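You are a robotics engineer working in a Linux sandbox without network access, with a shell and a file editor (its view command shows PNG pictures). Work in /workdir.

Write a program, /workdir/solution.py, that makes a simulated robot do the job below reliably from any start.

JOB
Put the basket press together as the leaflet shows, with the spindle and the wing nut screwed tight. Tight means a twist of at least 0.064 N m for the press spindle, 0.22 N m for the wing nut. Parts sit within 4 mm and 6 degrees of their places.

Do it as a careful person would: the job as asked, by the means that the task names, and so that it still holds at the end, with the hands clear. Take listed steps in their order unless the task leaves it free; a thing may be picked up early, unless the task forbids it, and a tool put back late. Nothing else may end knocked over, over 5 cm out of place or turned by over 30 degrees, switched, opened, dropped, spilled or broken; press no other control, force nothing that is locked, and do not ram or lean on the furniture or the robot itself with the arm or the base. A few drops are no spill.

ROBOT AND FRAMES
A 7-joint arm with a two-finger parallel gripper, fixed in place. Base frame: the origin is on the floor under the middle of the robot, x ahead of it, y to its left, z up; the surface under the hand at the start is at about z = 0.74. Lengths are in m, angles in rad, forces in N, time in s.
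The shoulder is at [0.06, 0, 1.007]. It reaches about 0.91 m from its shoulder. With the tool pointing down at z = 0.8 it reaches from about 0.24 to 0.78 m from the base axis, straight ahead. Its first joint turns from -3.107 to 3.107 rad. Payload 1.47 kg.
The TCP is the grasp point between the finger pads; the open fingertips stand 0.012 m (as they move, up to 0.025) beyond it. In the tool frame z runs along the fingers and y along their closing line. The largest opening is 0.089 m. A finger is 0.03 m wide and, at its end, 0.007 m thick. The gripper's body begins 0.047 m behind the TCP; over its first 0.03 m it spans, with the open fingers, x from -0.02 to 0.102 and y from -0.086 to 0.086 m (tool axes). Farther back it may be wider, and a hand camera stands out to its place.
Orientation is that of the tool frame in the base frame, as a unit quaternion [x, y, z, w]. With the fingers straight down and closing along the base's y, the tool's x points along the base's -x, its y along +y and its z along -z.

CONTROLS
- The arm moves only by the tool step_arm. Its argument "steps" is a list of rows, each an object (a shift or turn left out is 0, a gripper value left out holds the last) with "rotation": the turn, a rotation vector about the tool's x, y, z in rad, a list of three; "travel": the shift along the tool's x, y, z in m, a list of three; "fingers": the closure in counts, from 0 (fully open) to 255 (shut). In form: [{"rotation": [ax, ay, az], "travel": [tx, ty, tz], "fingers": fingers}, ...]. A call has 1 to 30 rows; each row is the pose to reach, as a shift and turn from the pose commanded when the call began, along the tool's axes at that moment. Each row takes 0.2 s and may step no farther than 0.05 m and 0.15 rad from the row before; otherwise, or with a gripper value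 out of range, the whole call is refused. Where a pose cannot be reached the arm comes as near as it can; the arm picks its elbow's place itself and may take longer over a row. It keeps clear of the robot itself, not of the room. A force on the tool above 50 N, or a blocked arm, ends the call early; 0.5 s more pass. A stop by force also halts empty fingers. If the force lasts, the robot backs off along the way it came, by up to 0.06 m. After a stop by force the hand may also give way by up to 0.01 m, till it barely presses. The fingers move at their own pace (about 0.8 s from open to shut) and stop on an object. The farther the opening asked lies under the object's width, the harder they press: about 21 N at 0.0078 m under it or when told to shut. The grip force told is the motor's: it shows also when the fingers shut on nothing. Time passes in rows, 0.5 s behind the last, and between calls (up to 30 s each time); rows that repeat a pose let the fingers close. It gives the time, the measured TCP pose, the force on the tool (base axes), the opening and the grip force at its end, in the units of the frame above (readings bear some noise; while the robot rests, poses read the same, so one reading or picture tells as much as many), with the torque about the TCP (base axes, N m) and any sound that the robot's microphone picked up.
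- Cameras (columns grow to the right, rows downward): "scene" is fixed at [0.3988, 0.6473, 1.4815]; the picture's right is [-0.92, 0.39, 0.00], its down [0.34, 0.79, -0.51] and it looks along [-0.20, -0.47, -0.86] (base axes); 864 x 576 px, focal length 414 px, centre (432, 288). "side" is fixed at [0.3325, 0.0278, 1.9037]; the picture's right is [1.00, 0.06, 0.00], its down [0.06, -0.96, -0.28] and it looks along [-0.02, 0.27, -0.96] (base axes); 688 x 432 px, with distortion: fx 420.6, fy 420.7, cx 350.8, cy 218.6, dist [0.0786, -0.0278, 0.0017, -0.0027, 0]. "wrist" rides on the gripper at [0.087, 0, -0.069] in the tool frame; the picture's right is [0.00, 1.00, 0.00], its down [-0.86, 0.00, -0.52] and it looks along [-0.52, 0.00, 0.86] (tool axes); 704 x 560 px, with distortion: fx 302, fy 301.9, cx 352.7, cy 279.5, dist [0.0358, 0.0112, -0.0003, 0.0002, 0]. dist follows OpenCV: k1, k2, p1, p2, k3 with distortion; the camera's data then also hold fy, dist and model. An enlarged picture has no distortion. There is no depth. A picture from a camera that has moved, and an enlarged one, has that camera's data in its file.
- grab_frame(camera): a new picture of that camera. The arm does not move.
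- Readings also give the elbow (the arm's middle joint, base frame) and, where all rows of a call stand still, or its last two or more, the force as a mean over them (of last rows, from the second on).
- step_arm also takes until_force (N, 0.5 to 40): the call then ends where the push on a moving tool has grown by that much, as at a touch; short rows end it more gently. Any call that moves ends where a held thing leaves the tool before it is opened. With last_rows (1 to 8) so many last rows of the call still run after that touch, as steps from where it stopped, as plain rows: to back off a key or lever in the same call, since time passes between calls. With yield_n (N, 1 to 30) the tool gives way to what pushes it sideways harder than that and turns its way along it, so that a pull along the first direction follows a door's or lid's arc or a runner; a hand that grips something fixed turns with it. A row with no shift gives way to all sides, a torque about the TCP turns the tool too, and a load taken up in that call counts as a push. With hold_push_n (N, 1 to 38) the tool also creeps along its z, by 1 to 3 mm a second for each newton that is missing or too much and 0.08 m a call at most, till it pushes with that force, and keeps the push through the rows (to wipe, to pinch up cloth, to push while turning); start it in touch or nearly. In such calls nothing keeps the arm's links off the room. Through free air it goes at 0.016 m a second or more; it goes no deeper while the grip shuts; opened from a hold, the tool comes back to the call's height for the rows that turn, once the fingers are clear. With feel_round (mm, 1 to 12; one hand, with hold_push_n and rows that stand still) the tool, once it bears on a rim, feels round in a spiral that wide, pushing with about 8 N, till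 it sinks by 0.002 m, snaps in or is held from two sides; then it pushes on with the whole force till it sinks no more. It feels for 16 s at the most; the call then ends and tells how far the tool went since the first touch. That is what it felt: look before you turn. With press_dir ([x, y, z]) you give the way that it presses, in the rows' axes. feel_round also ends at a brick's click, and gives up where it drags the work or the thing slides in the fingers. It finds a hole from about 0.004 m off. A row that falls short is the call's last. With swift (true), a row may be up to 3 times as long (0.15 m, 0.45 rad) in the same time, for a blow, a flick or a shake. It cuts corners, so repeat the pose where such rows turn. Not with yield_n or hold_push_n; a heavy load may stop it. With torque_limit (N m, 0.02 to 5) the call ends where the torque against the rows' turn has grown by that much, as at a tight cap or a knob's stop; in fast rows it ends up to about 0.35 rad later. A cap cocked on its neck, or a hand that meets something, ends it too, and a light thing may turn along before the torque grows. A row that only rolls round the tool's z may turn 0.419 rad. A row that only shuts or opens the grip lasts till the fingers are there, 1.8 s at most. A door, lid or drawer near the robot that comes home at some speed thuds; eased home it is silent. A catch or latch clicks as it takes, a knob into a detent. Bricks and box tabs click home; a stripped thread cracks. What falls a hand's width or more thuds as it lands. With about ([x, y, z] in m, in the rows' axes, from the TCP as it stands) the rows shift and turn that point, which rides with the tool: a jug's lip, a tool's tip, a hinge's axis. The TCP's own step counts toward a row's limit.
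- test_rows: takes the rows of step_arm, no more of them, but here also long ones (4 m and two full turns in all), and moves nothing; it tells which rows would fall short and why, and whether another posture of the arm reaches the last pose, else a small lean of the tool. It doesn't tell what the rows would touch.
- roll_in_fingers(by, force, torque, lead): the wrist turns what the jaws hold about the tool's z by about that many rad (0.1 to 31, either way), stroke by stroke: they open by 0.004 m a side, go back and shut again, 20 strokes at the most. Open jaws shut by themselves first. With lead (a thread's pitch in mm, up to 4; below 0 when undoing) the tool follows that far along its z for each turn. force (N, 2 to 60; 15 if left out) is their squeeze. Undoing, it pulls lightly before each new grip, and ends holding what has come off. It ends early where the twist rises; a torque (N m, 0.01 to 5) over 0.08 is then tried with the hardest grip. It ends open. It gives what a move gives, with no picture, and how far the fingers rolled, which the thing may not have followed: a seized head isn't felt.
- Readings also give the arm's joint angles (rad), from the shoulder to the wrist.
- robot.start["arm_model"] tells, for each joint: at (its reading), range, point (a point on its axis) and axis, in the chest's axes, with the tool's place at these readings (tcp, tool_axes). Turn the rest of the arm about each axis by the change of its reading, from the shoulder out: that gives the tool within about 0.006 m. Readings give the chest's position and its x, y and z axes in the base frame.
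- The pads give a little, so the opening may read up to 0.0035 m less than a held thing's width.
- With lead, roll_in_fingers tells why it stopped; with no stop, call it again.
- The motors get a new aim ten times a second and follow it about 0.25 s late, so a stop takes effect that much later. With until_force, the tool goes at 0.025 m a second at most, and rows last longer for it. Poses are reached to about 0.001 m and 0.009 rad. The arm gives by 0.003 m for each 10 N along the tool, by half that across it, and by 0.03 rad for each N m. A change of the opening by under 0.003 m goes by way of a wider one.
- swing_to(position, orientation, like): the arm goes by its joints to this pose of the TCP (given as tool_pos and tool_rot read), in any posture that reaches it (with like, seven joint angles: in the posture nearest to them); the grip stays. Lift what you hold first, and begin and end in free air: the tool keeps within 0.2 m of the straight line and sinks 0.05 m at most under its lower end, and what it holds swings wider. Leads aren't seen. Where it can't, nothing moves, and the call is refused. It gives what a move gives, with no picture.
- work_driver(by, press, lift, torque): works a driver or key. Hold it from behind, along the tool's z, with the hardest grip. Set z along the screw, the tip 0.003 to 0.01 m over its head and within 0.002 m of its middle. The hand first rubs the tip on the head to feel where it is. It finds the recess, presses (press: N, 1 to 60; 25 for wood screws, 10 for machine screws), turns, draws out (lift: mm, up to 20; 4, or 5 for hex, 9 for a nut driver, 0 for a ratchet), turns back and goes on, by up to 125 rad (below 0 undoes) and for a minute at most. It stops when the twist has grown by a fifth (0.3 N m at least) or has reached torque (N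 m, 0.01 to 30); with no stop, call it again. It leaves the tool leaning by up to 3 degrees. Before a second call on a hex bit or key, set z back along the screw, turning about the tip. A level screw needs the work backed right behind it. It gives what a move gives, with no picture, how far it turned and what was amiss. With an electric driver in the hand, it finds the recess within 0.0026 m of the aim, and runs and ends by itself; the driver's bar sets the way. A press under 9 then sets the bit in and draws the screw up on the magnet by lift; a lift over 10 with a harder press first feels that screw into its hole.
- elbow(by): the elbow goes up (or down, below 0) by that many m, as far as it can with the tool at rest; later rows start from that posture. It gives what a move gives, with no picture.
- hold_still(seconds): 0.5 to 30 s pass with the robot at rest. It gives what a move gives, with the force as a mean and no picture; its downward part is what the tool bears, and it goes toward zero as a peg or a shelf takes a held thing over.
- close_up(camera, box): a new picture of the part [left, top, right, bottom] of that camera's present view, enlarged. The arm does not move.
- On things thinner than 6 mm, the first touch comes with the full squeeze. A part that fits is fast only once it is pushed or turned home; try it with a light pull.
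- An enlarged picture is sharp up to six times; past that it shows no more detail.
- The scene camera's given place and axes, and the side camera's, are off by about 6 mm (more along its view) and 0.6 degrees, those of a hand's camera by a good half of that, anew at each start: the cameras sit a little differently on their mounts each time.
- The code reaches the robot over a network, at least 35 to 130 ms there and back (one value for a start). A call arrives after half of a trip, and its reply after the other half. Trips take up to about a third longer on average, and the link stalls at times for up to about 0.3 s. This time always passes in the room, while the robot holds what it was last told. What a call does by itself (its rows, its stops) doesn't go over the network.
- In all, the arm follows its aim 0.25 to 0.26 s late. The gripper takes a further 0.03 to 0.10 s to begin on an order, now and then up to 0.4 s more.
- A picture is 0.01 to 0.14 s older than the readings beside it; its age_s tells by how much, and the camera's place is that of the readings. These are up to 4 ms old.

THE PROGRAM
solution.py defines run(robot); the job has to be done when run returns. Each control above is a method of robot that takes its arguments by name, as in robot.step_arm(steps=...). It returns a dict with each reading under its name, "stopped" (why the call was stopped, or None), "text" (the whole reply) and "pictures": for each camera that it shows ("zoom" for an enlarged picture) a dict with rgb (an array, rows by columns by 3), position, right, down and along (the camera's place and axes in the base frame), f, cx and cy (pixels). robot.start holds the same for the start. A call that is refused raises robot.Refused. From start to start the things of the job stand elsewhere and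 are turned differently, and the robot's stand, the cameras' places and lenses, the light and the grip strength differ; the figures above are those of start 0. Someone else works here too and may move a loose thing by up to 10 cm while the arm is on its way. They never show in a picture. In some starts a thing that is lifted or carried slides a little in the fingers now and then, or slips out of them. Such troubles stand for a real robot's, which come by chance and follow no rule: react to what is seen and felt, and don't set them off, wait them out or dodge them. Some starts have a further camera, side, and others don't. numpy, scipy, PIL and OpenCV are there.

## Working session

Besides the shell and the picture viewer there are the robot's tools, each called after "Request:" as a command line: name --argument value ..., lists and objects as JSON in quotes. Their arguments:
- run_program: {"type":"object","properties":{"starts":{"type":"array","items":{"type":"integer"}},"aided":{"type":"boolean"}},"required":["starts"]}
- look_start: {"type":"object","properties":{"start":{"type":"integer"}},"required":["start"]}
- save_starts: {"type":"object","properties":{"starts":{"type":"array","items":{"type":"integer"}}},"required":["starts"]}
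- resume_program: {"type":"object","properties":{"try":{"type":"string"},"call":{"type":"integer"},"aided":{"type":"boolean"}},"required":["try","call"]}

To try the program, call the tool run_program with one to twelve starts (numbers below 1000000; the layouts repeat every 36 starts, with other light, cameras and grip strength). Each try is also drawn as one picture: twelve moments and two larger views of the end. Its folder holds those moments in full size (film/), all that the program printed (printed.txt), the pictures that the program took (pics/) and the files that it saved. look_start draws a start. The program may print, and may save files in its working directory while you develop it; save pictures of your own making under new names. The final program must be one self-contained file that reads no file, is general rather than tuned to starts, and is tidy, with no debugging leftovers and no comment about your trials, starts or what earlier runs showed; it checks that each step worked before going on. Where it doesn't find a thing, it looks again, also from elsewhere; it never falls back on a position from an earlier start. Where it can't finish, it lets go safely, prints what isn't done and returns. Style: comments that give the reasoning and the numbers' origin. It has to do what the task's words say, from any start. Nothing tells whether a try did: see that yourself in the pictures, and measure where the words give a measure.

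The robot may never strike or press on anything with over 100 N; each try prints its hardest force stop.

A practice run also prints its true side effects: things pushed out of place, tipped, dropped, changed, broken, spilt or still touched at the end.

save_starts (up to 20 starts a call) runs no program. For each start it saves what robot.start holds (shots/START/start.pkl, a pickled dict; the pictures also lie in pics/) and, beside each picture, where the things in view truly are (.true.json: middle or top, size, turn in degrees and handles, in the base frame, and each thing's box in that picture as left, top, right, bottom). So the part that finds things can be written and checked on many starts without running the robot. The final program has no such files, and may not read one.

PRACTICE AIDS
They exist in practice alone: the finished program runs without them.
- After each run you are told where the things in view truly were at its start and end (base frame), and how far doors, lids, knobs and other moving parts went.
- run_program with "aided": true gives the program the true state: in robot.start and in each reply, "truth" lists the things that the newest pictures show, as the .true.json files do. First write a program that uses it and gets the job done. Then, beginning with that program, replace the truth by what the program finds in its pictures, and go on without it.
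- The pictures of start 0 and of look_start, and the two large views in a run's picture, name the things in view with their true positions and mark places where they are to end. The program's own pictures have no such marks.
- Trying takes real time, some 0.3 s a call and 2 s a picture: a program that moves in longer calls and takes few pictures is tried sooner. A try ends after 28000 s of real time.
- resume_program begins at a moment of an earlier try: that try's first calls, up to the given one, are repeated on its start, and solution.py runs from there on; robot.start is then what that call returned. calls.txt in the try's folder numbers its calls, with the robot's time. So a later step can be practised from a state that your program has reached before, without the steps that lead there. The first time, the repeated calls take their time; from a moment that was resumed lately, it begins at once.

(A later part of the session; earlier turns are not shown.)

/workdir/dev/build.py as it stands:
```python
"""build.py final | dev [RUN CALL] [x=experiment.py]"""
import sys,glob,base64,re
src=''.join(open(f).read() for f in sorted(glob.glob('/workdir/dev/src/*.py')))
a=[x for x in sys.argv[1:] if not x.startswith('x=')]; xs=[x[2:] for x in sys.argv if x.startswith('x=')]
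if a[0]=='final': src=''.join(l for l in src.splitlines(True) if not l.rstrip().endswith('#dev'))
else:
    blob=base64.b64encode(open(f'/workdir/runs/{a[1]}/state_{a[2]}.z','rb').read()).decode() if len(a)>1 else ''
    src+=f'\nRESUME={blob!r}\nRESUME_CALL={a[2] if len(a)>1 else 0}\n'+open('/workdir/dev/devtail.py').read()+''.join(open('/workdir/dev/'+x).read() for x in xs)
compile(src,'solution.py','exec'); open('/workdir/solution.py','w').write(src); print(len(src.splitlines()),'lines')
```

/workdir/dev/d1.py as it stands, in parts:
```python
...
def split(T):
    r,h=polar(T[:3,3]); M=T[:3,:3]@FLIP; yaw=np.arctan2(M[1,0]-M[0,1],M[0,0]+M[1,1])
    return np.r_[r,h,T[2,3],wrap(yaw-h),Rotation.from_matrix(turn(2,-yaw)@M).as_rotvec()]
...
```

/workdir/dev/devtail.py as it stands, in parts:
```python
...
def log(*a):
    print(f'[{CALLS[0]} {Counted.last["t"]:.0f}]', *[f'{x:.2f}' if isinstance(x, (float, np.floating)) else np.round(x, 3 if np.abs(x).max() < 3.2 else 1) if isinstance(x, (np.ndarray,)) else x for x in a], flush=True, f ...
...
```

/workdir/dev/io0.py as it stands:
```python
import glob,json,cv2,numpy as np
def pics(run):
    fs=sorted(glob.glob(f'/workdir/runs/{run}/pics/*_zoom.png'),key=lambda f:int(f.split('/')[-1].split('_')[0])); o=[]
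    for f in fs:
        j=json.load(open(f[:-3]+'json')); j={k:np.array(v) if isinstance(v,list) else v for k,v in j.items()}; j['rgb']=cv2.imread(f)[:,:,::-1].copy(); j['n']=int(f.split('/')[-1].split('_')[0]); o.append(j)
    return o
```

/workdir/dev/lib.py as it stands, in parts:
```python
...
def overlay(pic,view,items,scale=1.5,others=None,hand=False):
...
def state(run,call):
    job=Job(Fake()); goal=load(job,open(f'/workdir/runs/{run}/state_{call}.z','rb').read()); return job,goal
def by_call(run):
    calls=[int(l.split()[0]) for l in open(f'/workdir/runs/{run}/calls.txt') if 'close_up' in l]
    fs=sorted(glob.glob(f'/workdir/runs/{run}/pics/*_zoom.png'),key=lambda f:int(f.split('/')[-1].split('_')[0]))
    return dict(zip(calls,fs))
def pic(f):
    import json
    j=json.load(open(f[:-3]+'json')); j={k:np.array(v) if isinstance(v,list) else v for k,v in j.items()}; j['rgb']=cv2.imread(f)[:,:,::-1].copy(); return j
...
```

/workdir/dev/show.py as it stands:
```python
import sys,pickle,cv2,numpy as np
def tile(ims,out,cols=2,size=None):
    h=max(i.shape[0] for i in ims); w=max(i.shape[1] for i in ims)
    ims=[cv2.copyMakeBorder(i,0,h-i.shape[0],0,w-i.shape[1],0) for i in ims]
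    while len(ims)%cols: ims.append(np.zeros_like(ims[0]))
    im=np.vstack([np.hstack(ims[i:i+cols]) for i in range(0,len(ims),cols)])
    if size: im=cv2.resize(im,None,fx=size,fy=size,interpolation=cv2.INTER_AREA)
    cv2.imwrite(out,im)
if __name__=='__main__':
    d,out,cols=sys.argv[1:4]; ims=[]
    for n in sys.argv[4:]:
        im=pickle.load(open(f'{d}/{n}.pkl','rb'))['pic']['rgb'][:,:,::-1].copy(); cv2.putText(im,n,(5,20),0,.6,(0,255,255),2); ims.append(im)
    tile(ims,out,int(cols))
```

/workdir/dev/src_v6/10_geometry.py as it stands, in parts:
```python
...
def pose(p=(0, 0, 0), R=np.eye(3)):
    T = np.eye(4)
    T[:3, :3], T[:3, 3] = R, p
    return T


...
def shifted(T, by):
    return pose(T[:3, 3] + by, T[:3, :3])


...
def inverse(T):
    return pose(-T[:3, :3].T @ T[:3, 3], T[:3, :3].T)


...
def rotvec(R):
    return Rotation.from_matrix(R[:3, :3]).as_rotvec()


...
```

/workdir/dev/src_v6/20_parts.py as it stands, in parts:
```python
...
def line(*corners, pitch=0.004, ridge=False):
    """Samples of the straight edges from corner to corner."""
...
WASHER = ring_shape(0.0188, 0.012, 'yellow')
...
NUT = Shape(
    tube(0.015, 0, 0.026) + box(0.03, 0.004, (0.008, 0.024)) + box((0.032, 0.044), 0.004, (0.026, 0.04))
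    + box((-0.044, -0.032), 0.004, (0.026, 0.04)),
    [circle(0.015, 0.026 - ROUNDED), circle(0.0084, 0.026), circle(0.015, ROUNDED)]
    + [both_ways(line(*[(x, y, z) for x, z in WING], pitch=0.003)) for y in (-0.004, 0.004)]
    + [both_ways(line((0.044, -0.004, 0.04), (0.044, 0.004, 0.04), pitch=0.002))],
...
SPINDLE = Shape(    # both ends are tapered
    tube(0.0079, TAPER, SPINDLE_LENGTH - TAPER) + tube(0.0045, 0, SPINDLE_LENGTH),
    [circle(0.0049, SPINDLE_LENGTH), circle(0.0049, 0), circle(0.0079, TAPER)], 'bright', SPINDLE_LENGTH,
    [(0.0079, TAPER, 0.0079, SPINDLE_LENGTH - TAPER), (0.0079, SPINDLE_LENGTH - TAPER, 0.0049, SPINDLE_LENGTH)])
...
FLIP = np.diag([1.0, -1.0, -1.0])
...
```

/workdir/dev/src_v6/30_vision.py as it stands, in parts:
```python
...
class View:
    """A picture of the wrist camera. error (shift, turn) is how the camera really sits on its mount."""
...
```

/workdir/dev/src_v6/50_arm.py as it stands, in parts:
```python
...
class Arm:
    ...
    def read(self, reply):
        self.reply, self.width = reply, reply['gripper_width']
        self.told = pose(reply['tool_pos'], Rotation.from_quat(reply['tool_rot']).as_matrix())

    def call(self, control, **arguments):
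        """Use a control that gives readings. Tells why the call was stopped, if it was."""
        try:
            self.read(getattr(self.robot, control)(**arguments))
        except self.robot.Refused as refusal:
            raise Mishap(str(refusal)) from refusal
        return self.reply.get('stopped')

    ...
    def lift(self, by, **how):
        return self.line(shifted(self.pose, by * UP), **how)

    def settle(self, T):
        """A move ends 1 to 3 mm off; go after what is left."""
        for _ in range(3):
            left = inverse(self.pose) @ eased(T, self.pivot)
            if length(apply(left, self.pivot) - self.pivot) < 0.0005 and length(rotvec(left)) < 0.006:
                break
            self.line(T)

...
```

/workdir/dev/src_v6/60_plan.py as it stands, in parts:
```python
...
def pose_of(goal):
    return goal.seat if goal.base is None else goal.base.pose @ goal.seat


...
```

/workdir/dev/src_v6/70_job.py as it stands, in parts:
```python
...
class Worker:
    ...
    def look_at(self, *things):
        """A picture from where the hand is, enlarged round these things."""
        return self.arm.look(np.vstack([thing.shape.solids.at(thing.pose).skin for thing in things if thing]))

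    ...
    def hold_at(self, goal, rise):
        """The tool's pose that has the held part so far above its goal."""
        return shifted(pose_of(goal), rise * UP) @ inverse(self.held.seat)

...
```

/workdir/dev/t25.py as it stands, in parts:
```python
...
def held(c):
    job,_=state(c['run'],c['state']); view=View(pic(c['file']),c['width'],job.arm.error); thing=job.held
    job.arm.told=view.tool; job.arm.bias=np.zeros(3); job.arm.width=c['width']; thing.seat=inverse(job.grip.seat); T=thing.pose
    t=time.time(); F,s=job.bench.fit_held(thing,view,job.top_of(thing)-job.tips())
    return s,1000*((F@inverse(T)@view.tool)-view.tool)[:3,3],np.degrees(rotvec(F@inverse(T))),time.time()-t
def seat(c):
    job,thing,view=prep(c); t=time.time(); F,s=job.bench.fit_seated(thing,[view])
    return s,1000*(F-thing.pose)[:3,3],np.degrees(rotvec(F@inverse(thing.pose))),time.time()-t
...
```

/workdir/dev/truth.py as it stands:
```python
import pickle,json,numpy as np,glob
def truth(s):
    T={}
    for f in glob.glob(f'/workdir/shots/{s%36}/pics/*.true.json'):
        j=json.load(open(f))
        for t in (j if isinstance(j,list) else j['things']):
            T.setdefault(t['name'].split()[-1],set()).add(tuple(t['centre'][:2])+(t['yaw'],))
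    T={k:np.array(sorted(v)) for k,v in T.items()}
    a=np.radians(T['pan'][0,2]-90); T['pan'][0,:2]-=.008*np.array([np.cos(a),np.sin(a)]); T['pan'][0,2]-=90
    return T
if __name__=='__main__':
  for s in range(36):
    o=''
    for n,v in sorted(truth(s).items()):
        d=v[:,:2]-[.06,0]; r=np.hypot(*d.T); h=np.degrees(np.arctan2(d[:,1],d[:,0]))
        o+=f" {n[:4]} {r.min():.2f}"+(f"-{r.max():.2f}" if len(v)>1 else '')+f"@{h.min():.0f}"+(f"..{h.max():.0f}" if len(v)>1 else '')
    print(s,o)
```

View /workdir/dev/a.jpg

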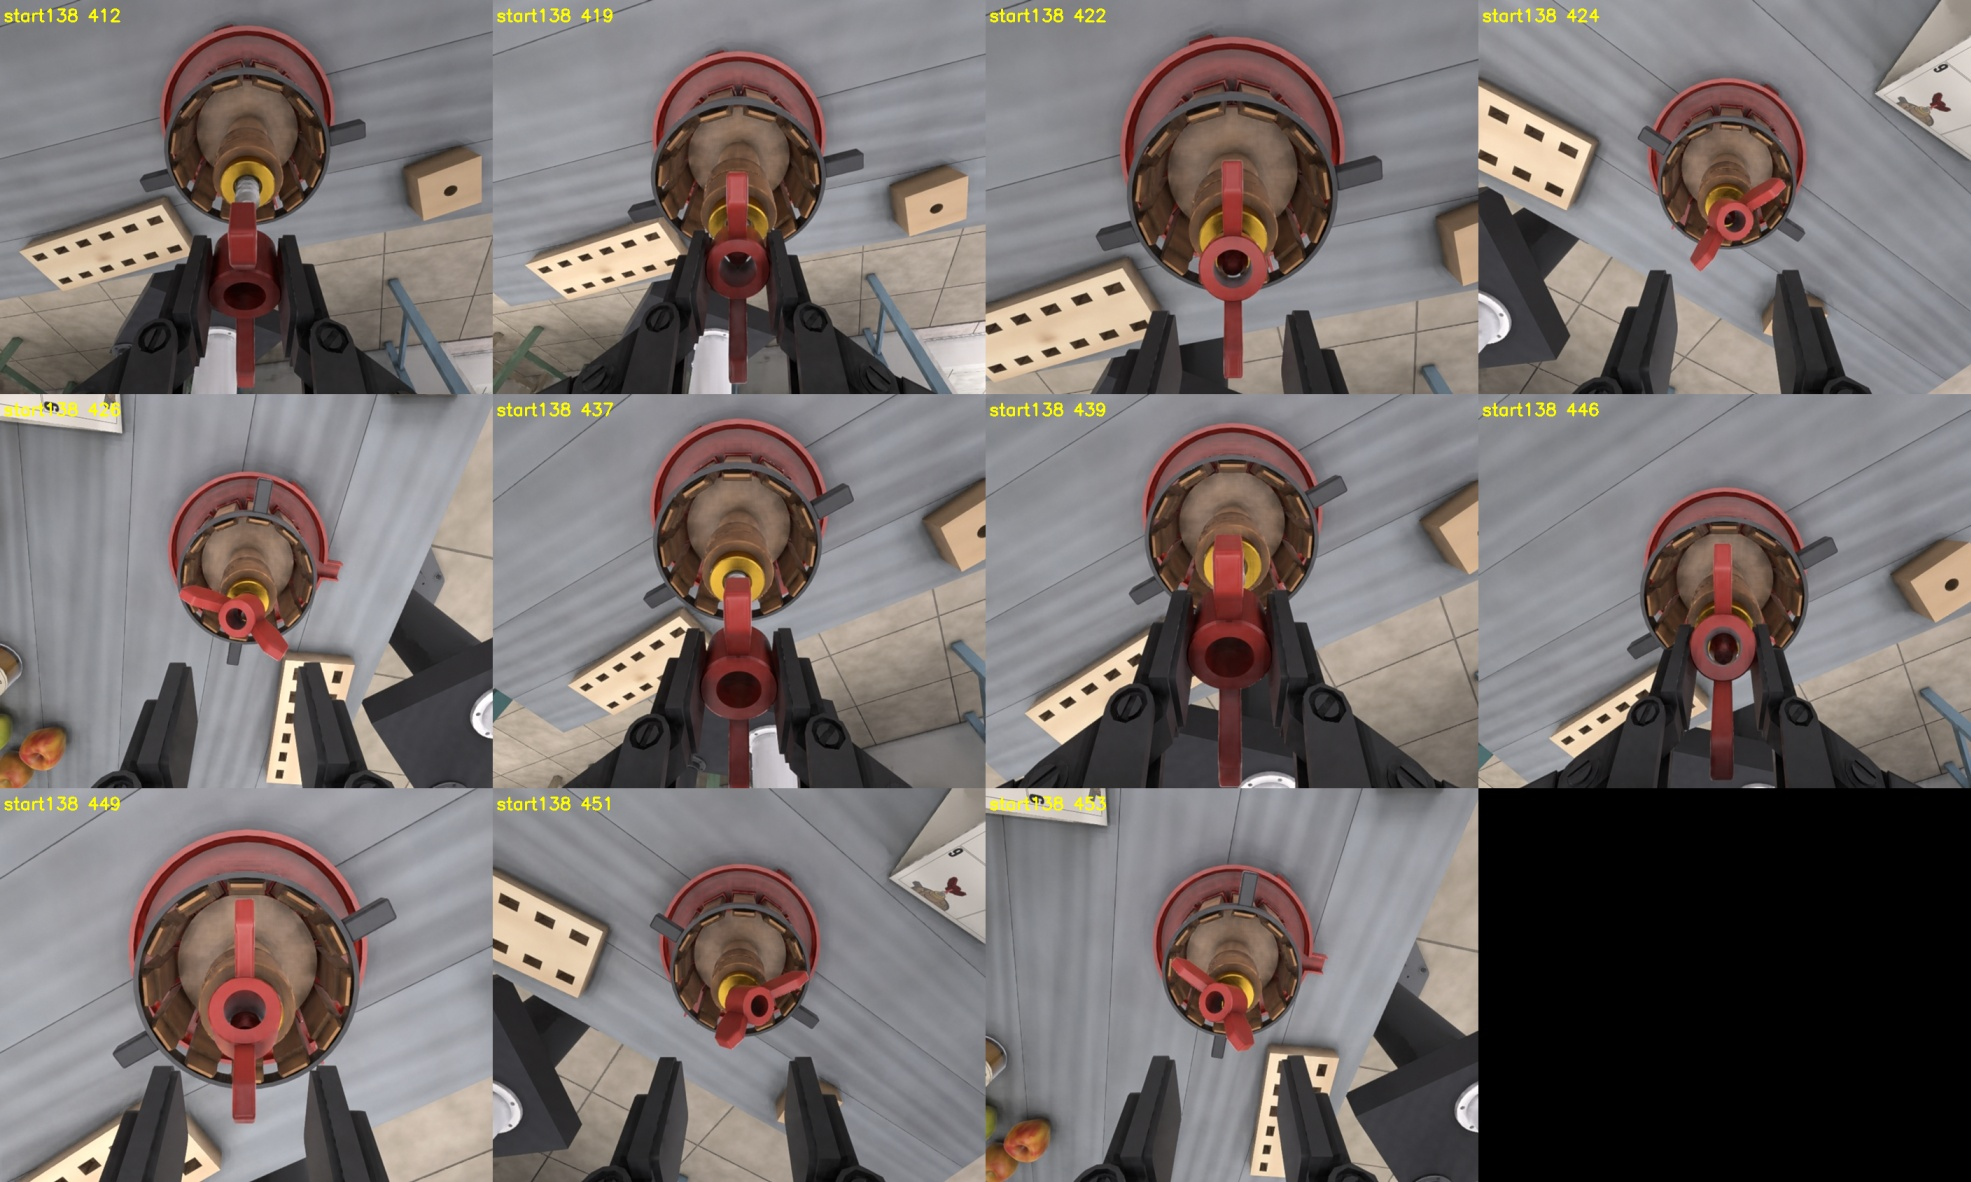

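```bash
cd /workdir/dev; grep -n -A62 "== step the spindle" ../runs/026_start138/log.txt | cut -c1-200; sed -n 410,421p ../runs/026_start138/calls.txt | cut -c1-300; ls ../runs/026_start138 | tr '\n' ' '
```

```text
157:[301 512] == step the spindle q [ 0.3  0.2  0.1  1.9 -0.1  0.9  0.2]
158-[301 512] take spindle [ 0.631 -0.073  0.744] pick [ 0.575 -0.128  0.909  0.078  0.     0.     0.   ] place [ 0.547  0.417  0.945 -0.127  0.     0.    -0.   ] pan
159-[304 516] track stand 0.75 [-0.472 -0.09 ] -0.00
160-[309 523] gripped 16.00 [ 0.138 -0.328  0.508] [-0.3, -0.5, -0.6] 19.90
161-[310 525] way 0.96 0.99 1.02 1.10 1.10 1.10
162-[312 529] in hand spindle 0.62 [-0.184  0.714  0.122] [0.156 0.601 0.001] 16.00
163-[312 529] track pan 0.59 [0.569 0.337] -0.00
164-[317 540] lowered True 0.56 [-0.46  -0.058] [0.5, -0.4, -1.5]
165-[320 543] track pan 0.68 [-0.284 -0.396] -0.00
166-[320 543] measure spindle 0.75 [ 0.034 -0.166  1.306] [-0.102  0.101  0.001]
167-[320 543] == step tightening the spindle q [ 0.3  0.2  0.1  1.5 -0.   1.4  0.2]
168-[323 545] track pan 0.60 [ 0.108 -0.044] 0.00
169-[328 553] gripped 15.40 [-0.744  0.223  0.609] [-0.2, -1.3, -0.1] 19.80
170-[329 613] rolled -8.30 0]] fingers rolled: 18.326 strokes: 7 None
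171-[332 617] track pan 0.70 [-0.064  0.004] -0.00
172-[332 617] measure spindle 0.81 [-0.047  0.068  0.775] [-0.046  0.115  0.   ]
173-[332 617] == step tightening the spindle q [ 0.3  0.2  0.1  1.6 -0.   1.3  0. ]
174-[335 620] track pan 0.62 [-0.036  0.098] 0.00
175-[340 628] gripped 16.20 [ 0.216  0.408 -0.265] [0.7, 1.6, 0.1] 19.80
176-[341 662] !! roll_in_fingers ['mean force: [-0.09, -0.06, -0.01]', 'fingers rolled: 6.702', 'strokes: 5', 'stopped: the twist at the wrist rose to the torque asked for']
177-[341 662] rolled -2.90 0]] fingers rolled: 6.702 strokes: 5 stopped: the twist at the wrist rose to the torque asked for the twist at the wrist rose to the torque asked for
178-[344 665] track pan 0.70 [-0.149 -0.08 ] -0.00
179-[344 665] measure spindle 0.81 [-0.072 -0.045  0.111] [-0.078  0.102 -0.001]
180-[344 665] == step the lower block q [ 0.3  0.2  0.2  1.6 -0.   1.3 -0. ]
181-[344 665] take block [0.435 0.086 0.74 ] pick [ 0.385  0.226  0.765 -0.226  0.     0.    -0.   ] place [ 0.547  0.417  0.908 -0.128  0.     0.    -0.   ] pan
182-[347 669] track block 0.92 [-1.045 -0.002] 0.00
183-[352 676] gripped 51.90 [ 0.445 -0.064 -0.783] [0.1, 0.4, 0.5] 19.90
184-[353 677] way 0.78 0.92 1.00 1.02 1.02
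185-[355 681] in hand block 0.70 [-0.424  0.348 -0.214] [ 0.089 -0.332  0.001] 51.90
186-[355 681] track pan 0.65 [ 0.264 -0.038] -0.00
187-[360 690] lowered False -2.02 [-0.889  0.861] [0.5, 0.0, -0.1]
188-[363 692] track pan 0.70 [-0.104 -0.081] -0.00
189-[363 692] measure block 0.77 [-0.46   0.568  0.151] [-0.066 -0.049  0.025]
190-[363 692] == step the upper block q [ 0.2  0.3  0.2  1.8 -0.1  1.1 -0.1]
191-[363 692] take block [0.689 0.053 0.74 ] pick [ 0.631  0.084  0.765 -0.084  0.     0.    -0.   ] place [ 0.547  0.416  0.93  -0.13   0.     0.     0.   ] pan
192-[366 697] track block 0.90 [-1.362  0.559] 0.00
193-[371 704] gripped 51.10 [0.583 0.4   0.257] [0.4, -0.2, 1.1] 19.80
194-[372 704] way 0.78 0.93 0.98 1.03 1.03
195-[374 708] in hand block 0.68 [-0.528  0.318  0.059] [ 0.028 -0.311 -0.002] 51.10
196-[374 708] track pan 0.62 [-0.297  0.258] 0.00
197-[379 717] lowered True 0.20 [-0.918 -0.728] [0.1, 0.0, 0.3]
198-[382 719] track pan 0.69 [0.224 0.049] 0.00
199-[382 719] measure block 0.73 [-0.509 -0.776 -0.088] [ 0.055  0.013 -0.008]
200-[382 719] == step the washer q [ 0.3  0.3  0.2  1.7 -0.   1.2  0.2]
201-[382 719] take washer [0.787 0.047 0.74 ] pick [ 0.727  0.064  0.767 -0.064  0.    -0.07   0.   ] place [ 0.546  0.417  0.954 -0.128 -0.    -0.07  -0.   ] pan
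202-[385 724] track washer 0.95 [-0.796  0.829] 0.00
203-[390 731] gripped 37.20 [ 0.441 -0.845 -0.066] [0.7, -0.7, 0.7] 19.70
204-[391 732] way 0.78 0.86 0.94 0.98 1.03 1.03
205-[393 736] in hand washer 0.79 [ 0.34   0.315 -0.311] [-0.051 -0.389 -0.004] 37.20
206-[393 736] track pan 0.64 [ 0.191 -0.04 ] -0.00
207-[398 744] lowered True 0.59 [ 0.671 -0.249] [0.0, 0.7, 1.0]
208-[401 746] track pan 0.69 [-0.263 -0.194] -0.00
209-[401 746] measure washer 0.94 [-0.053 -0.167 -0.175] [0.013 0.475 0.002]
210-[401 746] == step the wing nut q [ 0.3  0.2  0.2  1.8 -0.   1.1  0.2]
211-[401 746] take wing nut [ 0.549 -0.001  0.74 ] pick [ 0.489 -0.003  0.77   0.86   0.     0.    -0.   ] place [ 0.547  0.417  0.98   0.133  0.     0.    -0.   ] pan
212-[404 750] track wing nut 0.87 [-1.003  0.912] -0.02
213-[409 757] gripped 29.90 [ 0.373  0.453 -0.532] [-0.2, -0.1, -0.5] 19.70
214-[410 758] way 0.78 0.89 0.96 1.03 1.03
215-[412 762] in hand wing nut 0.67 [-0.555  0.362  0.006] [0.025 0.596 0.038] 29.90
216-[412 762] track pan 0.61 [0.164 0.165] -0.00
217-[417 769] lowered True 5.03 [0.557 0.721] [0.2, 1.7, -0.9]
218-[418 771] pushed None 4.93 [0.885 0.696] [-2.3, 1.7, 5.4]
219-[419 771] in hand wing nut 0.60 [ 0.1  0.2 11.4] [ -0.1 -17.7  -0.1] 29.90
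410 758.2 s step_arm
411 762.3 s step_arm
412 762.3 s close_up
413 765.3 s step_arm
414 766.1 s step_arm
415 766.8 s step_arm
416 767.6 s step_arm
417 769.3 s step_arm
418 770.9 s step_arm
419 770.9 s close_up
420 772.9 s step_arm
421 774.5 s step_arm
calls.txt film film.png log.txt pics printed.txt solution.py state_110.z state_114.z state_128.z state_132.z state_145.z state_149.z state_163.z state_167.z state_18.z state_182.z state_186.z state_201.z state_205.z state_220.z state_225.z state_240.z state_244.z state_259.z state_264.z state_279.z state_283.z state_297.z state_301.z state_316.z state_320.z state_33.z state_332.z state_344.z state_359.z state_363.z state_37.z state_378.z state_382.z state_397.z state_401.z state_416.z state_426.z state_443.z state_54.z state_58.z state_73.z state_77.z state_92.z state_96.z 
```

```bash
cd /workdir/dev; cat > t36.py <<'E'
from lib import *
run='026_start138'; m=by_call(run)
ims=[]
for st,c in ((416,412),(443,439)):
    job,goal=state(run,st); b=job.bench
    p=pic(m[c]); v=View(p,0.030,job.arm.error)
    T=v.tool@b.nut.seat
    print('seat',b.nut.seat[:3,3]*1000,np.degrees(rotvec(b.nut.seat@pose(R=FLIP))))
    ims.append(overlay(p,v,[(NUT,T),(SPINDLE,b.spindle.pose),(WASHER,b.washer.pose)],2.5)[300:1400,450:1300])
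    ims.append(overlay(p,v,[],2.5)[300:1400,450:1300])
tile(ims,'a.jpg',4,0.58)
E
ls ../runs/026_start138/state_4* ; python3 t36.py
```

```text
../runs/026_start138/state_401.z
../runs/026_start138/state_416.z
../runs/026_start138/state_426.z
../runs/026_start138/state_443.z
seat [-0.892  0.348 29.148] [0.073 0.491 0.086]
seat [-4.481  0.257 27.635] [  0.149 -12.025   0.331]
```

View /workdir/dev/a.jpg

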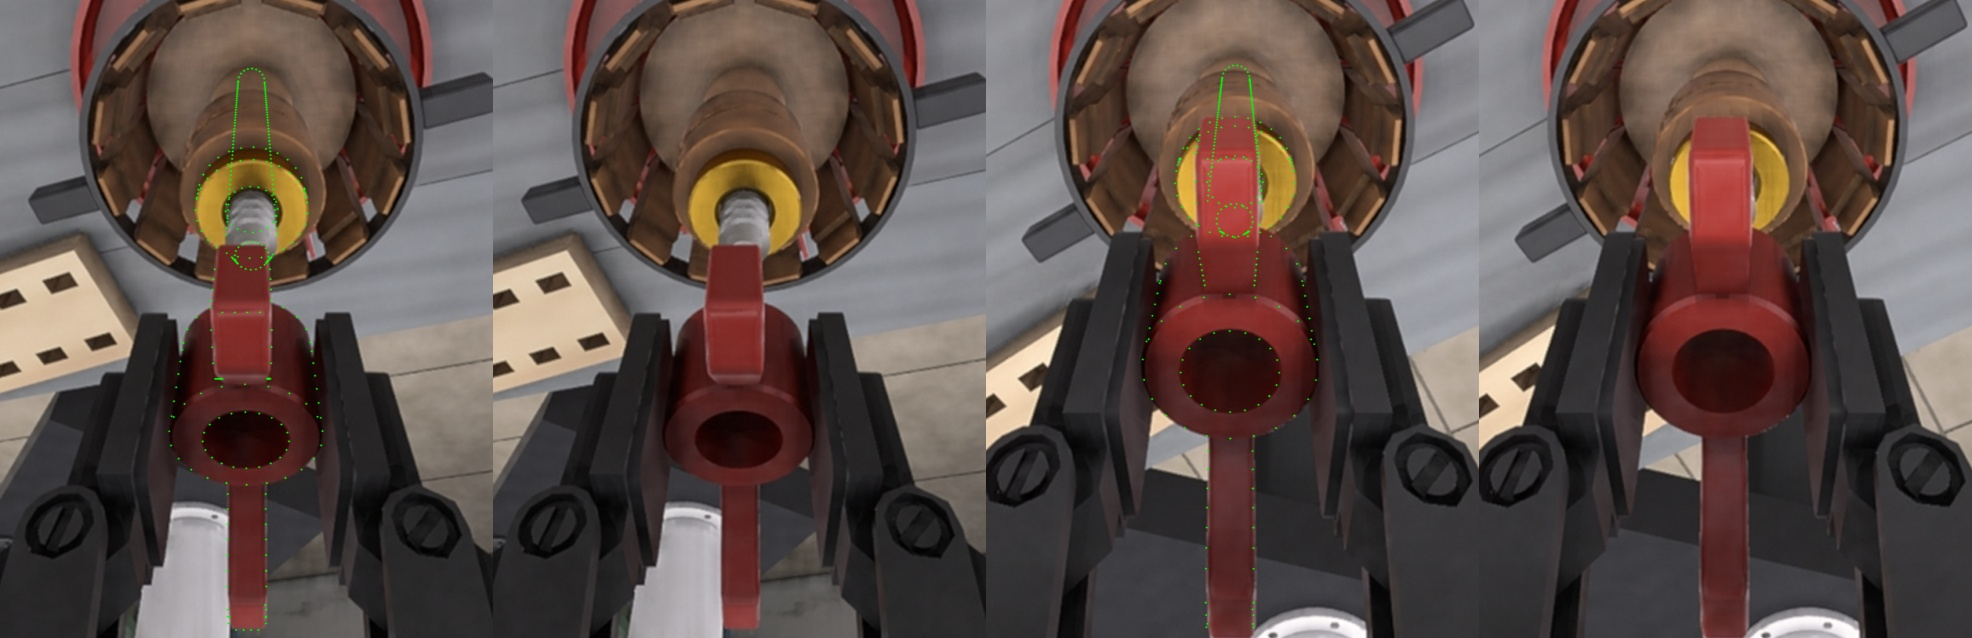

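```bash
cd /workdir; cat > dev/x6.py <<'E'

def experiment(job, goal):
    arm = job.arm
    log('start', 1000 * (job.held.pose - pose_of(goal))[:3, 3], np.degrees(rotvec(job.held.pose @ inverse(pose_of(goal)))), 'tool axes', arm.pose[:3, 0], arm.pose[:3, 1])
    for rise in (0.017, 0.015, 0.013, 0.011, 0.009, 0.007, 0.005, 0.003, 0.001):
        arm.line(job.hold_at(goal, rise), pace=0.004)
        arm.call('hold_still', seconds=0.5)
        R = arm.pose[:3, :3]
        log(rise, 1000 * R.T @ (job.held.pose - pose_of(goal))[:3, 3], 'F', R.T @ arm.reply['wrist_force'], 'M', R.T @ arm.reply['moment'], 1000 * arm.width)
        job.look_at(job.held)
E
python3 dev/build.py dev 026_start138 416 x=x6.py
```

```text
1946 lines
```

Request:
resume_program --try "026_start138" --call 416

```text
start 138: the program ran to its end; ended at 785 s after 27 calls; force stops 0; side effects: bp nut is still touched; picture: runs/027_start138/film.png
truly, at the start (base frame, m): press pan middle [0.555, 0.217, 0.773], turned -43.0 degrees; oak stave middle [0.131, 0.36, 0.801], turned -38.0 degrees; oak stave middle [0.168, 0.331, 0.801], turned -38.0 degrees; oak stave middle [0.204, 0.303, 0.801], turned -38.0 degrees; oak stave middle [0.24, 0.274, 0.801], turned -38.0 degrees; oak stave middle [0.276, 0.246, 0.801], turned -38.0 degrees; oak stave middle [0.312, 0.217, 0.801], turned -38.0 degrees; oak stave middle [0.171, 0.41, 0.801], turned -38.0 degrees; oak stave middle [0.207, 0.382, 0.801], turned -38.0 degrees; oak stave middle [0.243, 0.353, 0.801], turned -38.0 degrees; oak stave middle [0.28, 0.325, 0.801], turned -38.0 degrees; oak stave middle [0.316, 0.296, 0.801], turned -38.0 degrees; oak stave middle [0.352, 0.268, 0.801], turned -38.0 degrees;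 press hoop middle [0.506, 0.46, 0.747], turned -143.0 degrees; drain disc middle [0.91, -0.01, 0.752], turned -27.0 degrees; press follower middle [0.765, 0.164, 0.777], turned 133.0 degrees
truly, at the end (base frame, m): press pan middle [0.555, 0.217, 0.773], turned -43.0 degrees; oak stave middle [0.543, 0.282, 0.84], turned -164.0 degrees; oak stave middle [0.605, 0.18, 0.84], turned -134.0 degrees; oak stave middle [0.574, 0.283, 0.84], turned 166.0 degrees; oak stave middle [0.603, 0.268, 0.84], turned 137.0 degrees; oak stave middle [0.62, 0.24, 0.84], turned 106.0 degrees; oak stave middle [0.62, 0.208, 0.84], turned 77.0 degrees; oak stave middle [0.501, 0.205, 0.84], turned -73.0 degrees; oak stave middle [0.518, 0.178, 0.84], turned 137.0 degrees; oak stave middle [0.5, 0.237, 0.84], turned -103.0 degrees; oak stave middle [0.515, 0.265, 0.84], turned -133.0 degrees; oak stave middle [0.578, 0.164, 0.84], turned 17.0 degrees; oak stave middle [0.546, 0.163, 0.84], turned -13.0 degrees; press hoop middle [0.561, 0.223, 0.886], turned 137.0 degrees; drain disc middle [0.56, 0.223, 0.797], turned 3.0 degrees; press follower middle [0.56, 0.223, 0.846], turned -166.0 degrees
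```

```bash
cd /workdir/dev; cat ../runs/027_start138/log.txt; python3 - <<'E'
from lib import *
fs=sorted(glob.glob('/workdir/runs/027_start138/pics/*_zoom.png'),key=lambda f:int(f.split('/')[-1].split('_')[0]))
print(len(fs))
tile([cv2.imread(f) for f in fs[-9:]],'a.jpg',5,0.55)
E
```

```text
[416 768] start [ 0.3 -0.6 18.5] [ 0.005 -0.112  0.173] tool axes [ 0.851  0.525 -0.007] [ 0.525 -0.851  0.002]
[418 769] 0.02 [ -0.7  -0.4 -17.7] F [ 0.15  -0.038  1.899] M [0.003 0.014 0.   ] 29.90
[421 771] 0.01 [  0.7   0.4 -14.6] F [-0.16  -0.106  1.201] M [-0.034 -0.021 -0.02 ] 29.90
[424 773] 0.01 [  0.6   0.3 -13.1] F [-0.047 -0.861  1.599] M [ 0.   -0.    0.01] 29.90
[427 775] 0.01 [  0.7  -0.7 -10.6] F [-0.064 -0.638  1.8  ] M [ 0.   -0.    0.03] 29.90
[430 777] 0.01 [-0.2  0.2 -9.3] F [0.409 0.12  1.797] M [0.003 0.014 0.01 ] 29.90
[433 779] 0.01 [-0.1 -0.3 -7.2] F [-1.915  0.462  0.921] M [-0.012 -0.019  0.   ] 29.90
[436 781] 0.01 [-0.2 -0.1 -4.7] F [-3.2   -0.685  1.733] M [-0.013 -0.055  0.   ] 29.90
[439 783] 0.00 [ 0.2 -0.4 -3.6] F [-1.475  1.083  1.115] M [ 0.011 -0.017  0.01 ] 29.90
[442 785] 0.00 [-0.999 -0.075 -0.234] F [-0.258 -2.043  1.403] M [ 0.019 -0.012 -0.03 ] 29.90
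9
```

View /workdir/dev/a.jpg

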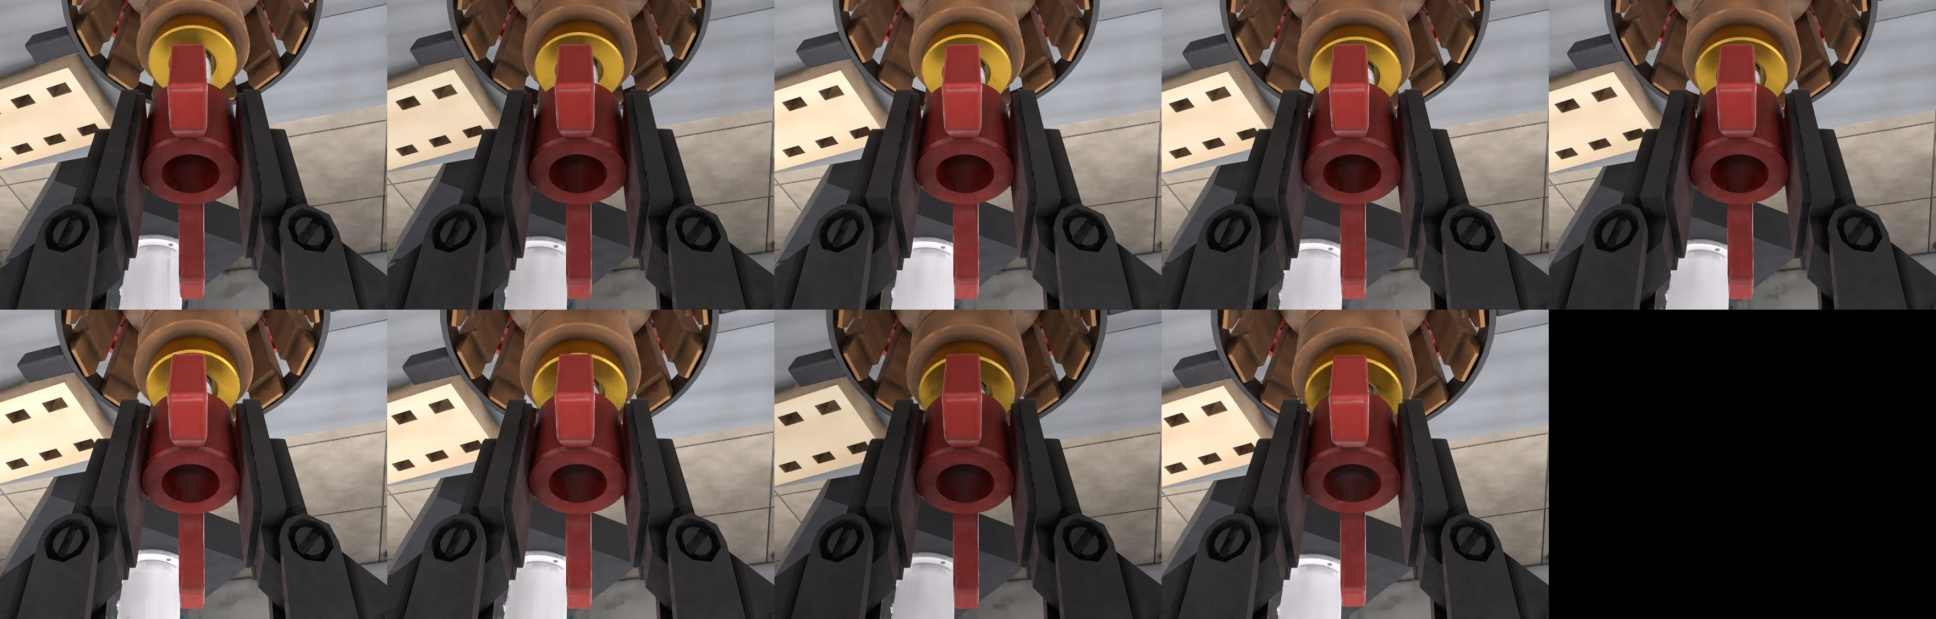

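```bash
cd /workdir; cat > dev/x6.py <<'E'

def experiment(job, goal):
    arm = job.arm
    ex, ey = arm.pose[:3, 0].copy(), arm.pose[:3, 1].copy()
    for dx, dy in ((0, 0), (0, 0), (-1, 0), (-2, 0), (0, 1), (0, -1), (1, 0), (1, 1), (1, -1), (2, 0), (3, 0)):
        off = (dx * ex + dy * ey) / 1000
        mouth = shifted(job.hold_at(goal, 0.019), off)
        arm.line(mouth); arm.settle(mouth)
        stopped = arm.line(shifted(job.hold_at(goal, -0.004), off), pace=0.004, until_force=5)
        R = arm.pose[:3, :3]
        log((dx, dy), bool(stopped), 1000 * R.T @ (job.held.pose - pose_of(goal))[:3, 3], 'F', R.T @ arm.reply['wrist_force'], 'M', R.T @ arm.reply['moment'], 1000 * arm.width)
        job.look_at(job.held)
        arm.lift(0.015, pace=0.008)
E
python3 dev/build.py dev 026_start138 416 x=x6.py
```

```text
1949 lines
```

Request:
resume_program --try "026_start138" --call 416

```text
start 138: the program ran to its end; ended at 831 s after 77 calls; force stops 0; side effects: none; picture: runs/028_start138/film.png
truly, at the start (base frame, m): press pan middle [0.555, 0.217, 0.773], turned -43.0 degrees; oak stave middle [0.131, 0.36, 0.801], turned -38.0 degrees; oak stave middle [0.168, 0.331, 0.801], turned -38.0 degrees; oak stave middle [0.204, 0.303, 0.801], turned -38.0 degrees; oak stave middle [0.24, 0.274, 0.801], turned -38.0 degrees; oak stave middle [0.276, 0.246, 0.801], turned -38.0 degrees; oak stave middle [0.312, 0.217, 0.801], turned -38.0 degrees; oak stave middle [0.171, 0.41, 0.801], turned -38.0 degrees; oak stave middle [0.207, 0.382, 0.801], turned -38.0 degrees; oak stave middle [0.243, 0.353, 0.801], turned -38.0 degrees; oak stave middle [0.28, 0.325, 0.801], turned -38.0 degrees; oak stave middle [0.316, 0.296,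 0.801], turned -38.0 degrees; oak stave middle [0.352, 0.268, 0.801], turned -38.0 degrees; press hoop middle [0.506, 0.46, 0.747], turned -143.0 degrees; drain disc middle [0.91, -0.01, 0.752], turned -27.0 degrees; press follower middle [0.765, 0.164, 0.777], turned 133.0 degrees
truly, at the end (base frame, m): press pan middle [0.555, 0.217, 0.773], turned -43.0 degrees; oak stave middle [0.542, 0.282, 0.84], turned -164.0 degrees; oak stave middle [0.605, 0.18, 0.84], turned -134.0 degrees; oak stave middle [0.574, 0.283, 0.84], turned 167.0 degrees; oak stave middle [0.603, 0.268, 0.84], turned 137.0 degrees; oak stave middle [0.62, 0.24, 0.84], turned 106.0 degrees; oak stave middle [0.62, 0.209, 0.84], turned 77.0 degrees; oak stave middle [0.501, 0.205, 0.84], turned -73.0 degrees; oak stave middle [0.518, 0.178, 0.84], turned 137.0 degrees; oak stave middle [0.5, 0.237, 0.84], turned -103.0 degrees; oak stave middle [0.515, 0.266, 0.84], turned -133.0 degrees; oak stave middle [0.578, 0.164, 0.84], turned 17.0 degrees; oak stave middle [0.546, 0.163, 0.84], turned -13.0 degrees; press hoop middle [0.561, 0.223, 0.886], turned 137.0 degrees; press follower middle [0.56, 0.223, 0.846], turned -166.0 degrees; pressing block middle [0.56, 0.223, 0.894], turned -56.0 degrees
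```

```bash
cd /workdir/dev; cat > lastpics.py <<'E'
from lib import *
import sys
d=sorted(glob.glob('/workdir/runs/*'))[-1]; print(open(d+'/log.txt').read())
fs=sorted(glob.glob(d+'/pics/*_zoom.png'),key=lambda f:int(f.split('/')[-1].split('_')[0]))
n=int(sys.argv[1]); tile([cv2.imread(f) for f in fs[-n:]],'a.jpg',6,0.42)
E
python3 lastpics.py 12
```

```text
[421 772] (0, 0) True [-0.896 -0.303 -0.634] F [-1.152 -0.736  2.518] M [-0.001 -0.036  0.03 ] 29.90
[428 778] (0, 0) True [  0.5   1.5 -12.4] F [-0.554  0.36   1.205] M [ 0.005 -0.008  0.02 ] 29.90
[435 784] (-1, 0) True [-0.38   0.095 -3.018] F [ 0.38  -0.018  1.495] M [-0.049  0.005  0.031] 29.90
[442 790] (-2, 0) True [-1.5 -0.1 -4.4] F [ 1.462 -0.644  2.991] M [ 0.016  0.069 -0.03 ] 29.90
[449 797] (0, 1) True [-3.3 -0.  -9.9] F [-1.94  -1.567  1.539] M [-0.001 -0.036  0.01 ] 29.90
[452 799] !! step_arm ['stopped in row 1: the held thing left the tool; the commanded pose is now the measured one']
[456 802] (0, -1) True [ -0.4  -0.7 -22.9] F [-0.031  0.225 -1.399] M [-0.016  0.026 -0.02 ] 17.80
[463 808] (1, 0) True [  2.7  -0.  -22.6] F [-0.235 -0.374 -1.302] M [ 0.031 -0.051 -0.   ] 18.10
[470 813] (1, 1) True [  1.    0.4 -22.7] F [-0.789  0.486 -2.287] M [ 0.017 -0.048 -0.03 ] 18.00
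[477 819] (1, -1) True [  0.5  -0.6 -22.8] F [-0.24  -0.602 -1.397] M [ 0.016 -0.026  0.01 ] 17.80
[484 824] (2, 0) True [  3.3  -1.2 -22.7] F [ 0.114  0.192 -1.9  ] M [-0.058 -0.    -0.01 ] 18.20
[491 830] (3, 0) True [  3.1  -0.4 -22.6] F [-1.342  0.468 -0.599] M [ 0.018 -0.048  0.02 ] 17.60
```

View /workdir/dev/a.jpg

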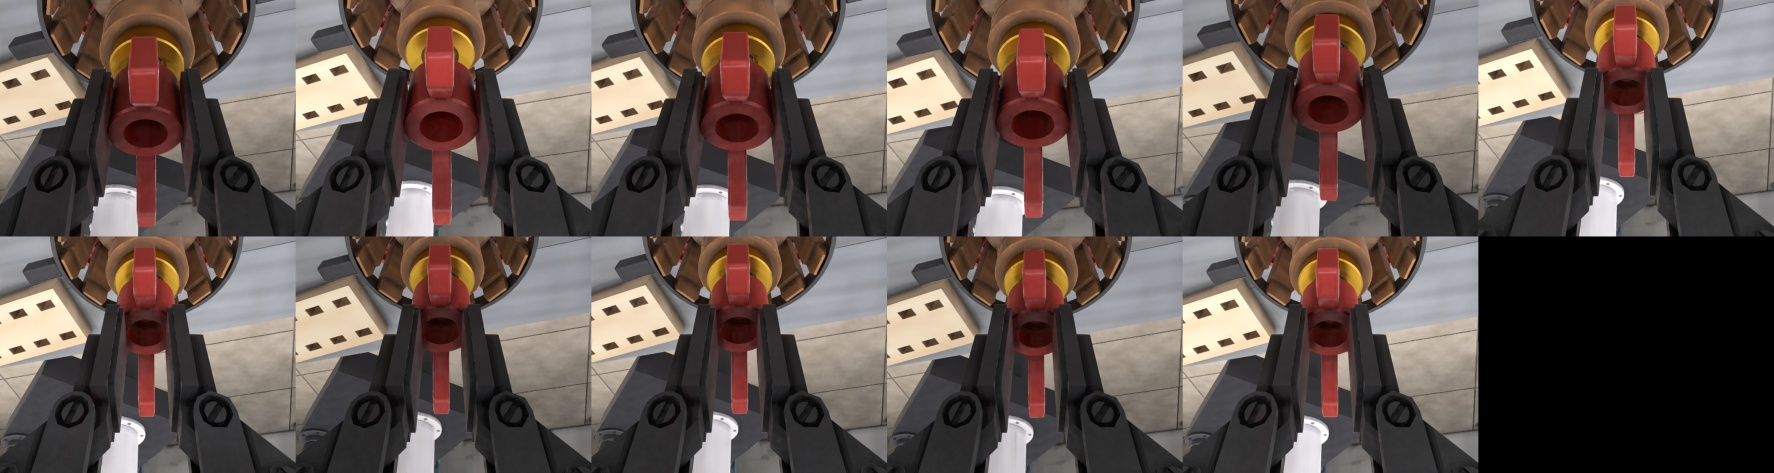

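```bash
cd /workdir; sed -i 's/job.hold_at(goal, -0.004), off)/job.hold_at(goal, 0.005), off)/; s/(0, 0), (0, 0), (-1, 0), (-2, 0), (0, 1), (0, -1), (1, 0), (1, 1), (1, -1), (2, 0), (3, 0)/(0, 0), (-1, 0), (0, 1), (0, -1), (1, 0), (-2, 0), (0, 2), (0, -2), (2, 0), (-3, 0), (3, 0), (4, 0)/' dev/x6.py; python3 dev/build.py dev 026_start138 416 x=x6.py
```

```text
1949 lines
```

Request:
resume_program --try "026_start138" --call 416

```text
start 138: the program ran to its end; ended at 833 s after 79 calls; force stops 0; side effects: bp nut is still touched; picture: runs/029_start138/film.png
truly, at the start (base frame, m): press pan middle [0.555, 0.217, 0.773], turned -43.0 degrees; oak stave middle [0.131, 0.36, 0.801], turned -38.0 degrees; oak stave middle [0.168, 0.331, 0.801], turned -38.0 degrees; oak stave middle [0.204, 0.303, 0.801], turned -38.0 degrees; oak stave middle [0.24, 0.274, 0.801], turned -38.0 degrees; oak stave middle [0.276, 0.246, 0.801], turned -38.0 degrees; oak stave middle [0.312, 0.217, 0.801], turned -38.0 degrees; oak stave middle [0.171, 0.41, 0.801], turned -38.0 degrees; oak stave middle [0.207, 0.382, 0.801], turned -38.0 degrees; oak stave middle [0.243, 0.353, 0.801], turned -38.0 degrees; oak stave middle [0.28, 0.325, 0.801], turned -38.0 degrees; oak stave middle [0.316, 0.296, 0.801], turned -38.0 degrees; oak stave middle [0.352, 0.268, 0.801], turned -38.0 degrees; press hoop middle [0.506, 0.46, 0.747], turned -143.0 degrees; drain disc middle [0.91, -0.01, 0.752], turned -27.0 degrees; press follower middle [0.765, 0.164, 0.777], turned 133.0 degrees
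truly, at the end (base frame, m): press pan middle [0.555, 0.217, 0.773], turned -43.0 degrees; oak stave middle [0.543, 0.282, 0.84], turned -164.0 degrees; oak stave middle [0.605, 0.18, 0.84], turned -134.0 degrees; oak stave middle [0.574, 0.283, 0.84], turned 166.0 degrees; oak stave middle [0.603, 0.268, 0.84], turned 137.0 degrees; oak stave middle [0.62, 0.24, 0.84], turned 106.0 degrees; oak stave middle [0.62, 0.208, 0.84], turned 77.0 degrees; oak stave middle [0.501, 0.205, 0.84], turned -73.0 degrees; oak stave middle [0.518, 0.178, 0.84], turned 137.0 degrees; oak stave middle [0.5, 0.237, 0.84], turned -103.0 degrees; oak stave middle [0.515, 0.265, 0.84], turned -133.0 degrees; oak stave middle [0.578, 0.164, 0.84], turned 17.0 degrees; oak stave middle [0.546, 0.162, 0.84], turned -13.0 degrees; press hoop middle [0.561, 0.223, 0.886], turned 137.0 degrees; press follower middle [0.56, 0.223, 0.846], turned -166.0 degrees; pressing block middle [0.56, 0.223, 0.894], turned -56.0 degrees
```

```bash
cd /workdir/dev; python3 lastpics.py 12
```

```text
[421 773] (0, 0) False [-0.2 -0.  -5.1] F [-3.  -1.9  3.3] M [ 0.032 -0.051  0.029] 29.90
[428 779] (-1, 0) False [-1.3  0.4 -4.9] F [-0.587 -0.732  2.205] M [-0.002  0.022 -0.03 ] 29.90
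[432 782] (0, 1) False [ 1.   0.1 -5. ] F [-0.695 -0.775  0.804] M [ 0.055 -0.013 -0.02 ] 29.90
[439 788] (0, -1) False [ 1.2 -0.6 -6.6] F [ 2.236  2.291 -0.205] M [-0.091  0.073 -0.029] 29.90
[444 792] (1, 0) False [ 1.  -0.3 -5.3] F [1.013 0.266 0.896] M [-0.021  0.034 -0.02 ] 29.90
[451 798] (-2, 0) False [-1.1  0.1 -4.2] F [0.939 0.224 2.093] M [-0.003 -0.014  0.02 ] 29.90
[458 803] (0, 2) True [-0.8  1.  -8.5] F [ 2.52  -2.337  3.082] M [ 0.034  0.021 -0.02 ] 29.90
[465 809] (0, -2) True [ 0.1 -1.4 -9. ] F [0.128 1.71  0.813] M [-0.022 -0.002 -0.02 ] 29.90
[472 815] (2, 0) False [ 0.5  0.4 -3.9] F [-0.695 -1.718  1.014] M [ 0.007 -0.031  0.03 ] 29.90
[479 821] (-3, 0) True [-1.8  0.6 -8.3] F [ 2.606 -0.398  2.086] M [ 0.003  0.072 -0.   ] 29.90
[486 826] (3, 0) False [ 2.4 -0.  -5.6] F [-0.599 -0.365 -0.092] M [ 0.044 -0.032  0.079] 29.90
[493 832] (4, 0) False [ 6.1 -0.2 -6.3] F [-1.284  0.169 -1.79 ] M [ 0.004 -0.045 -0.   ] 29.90
```

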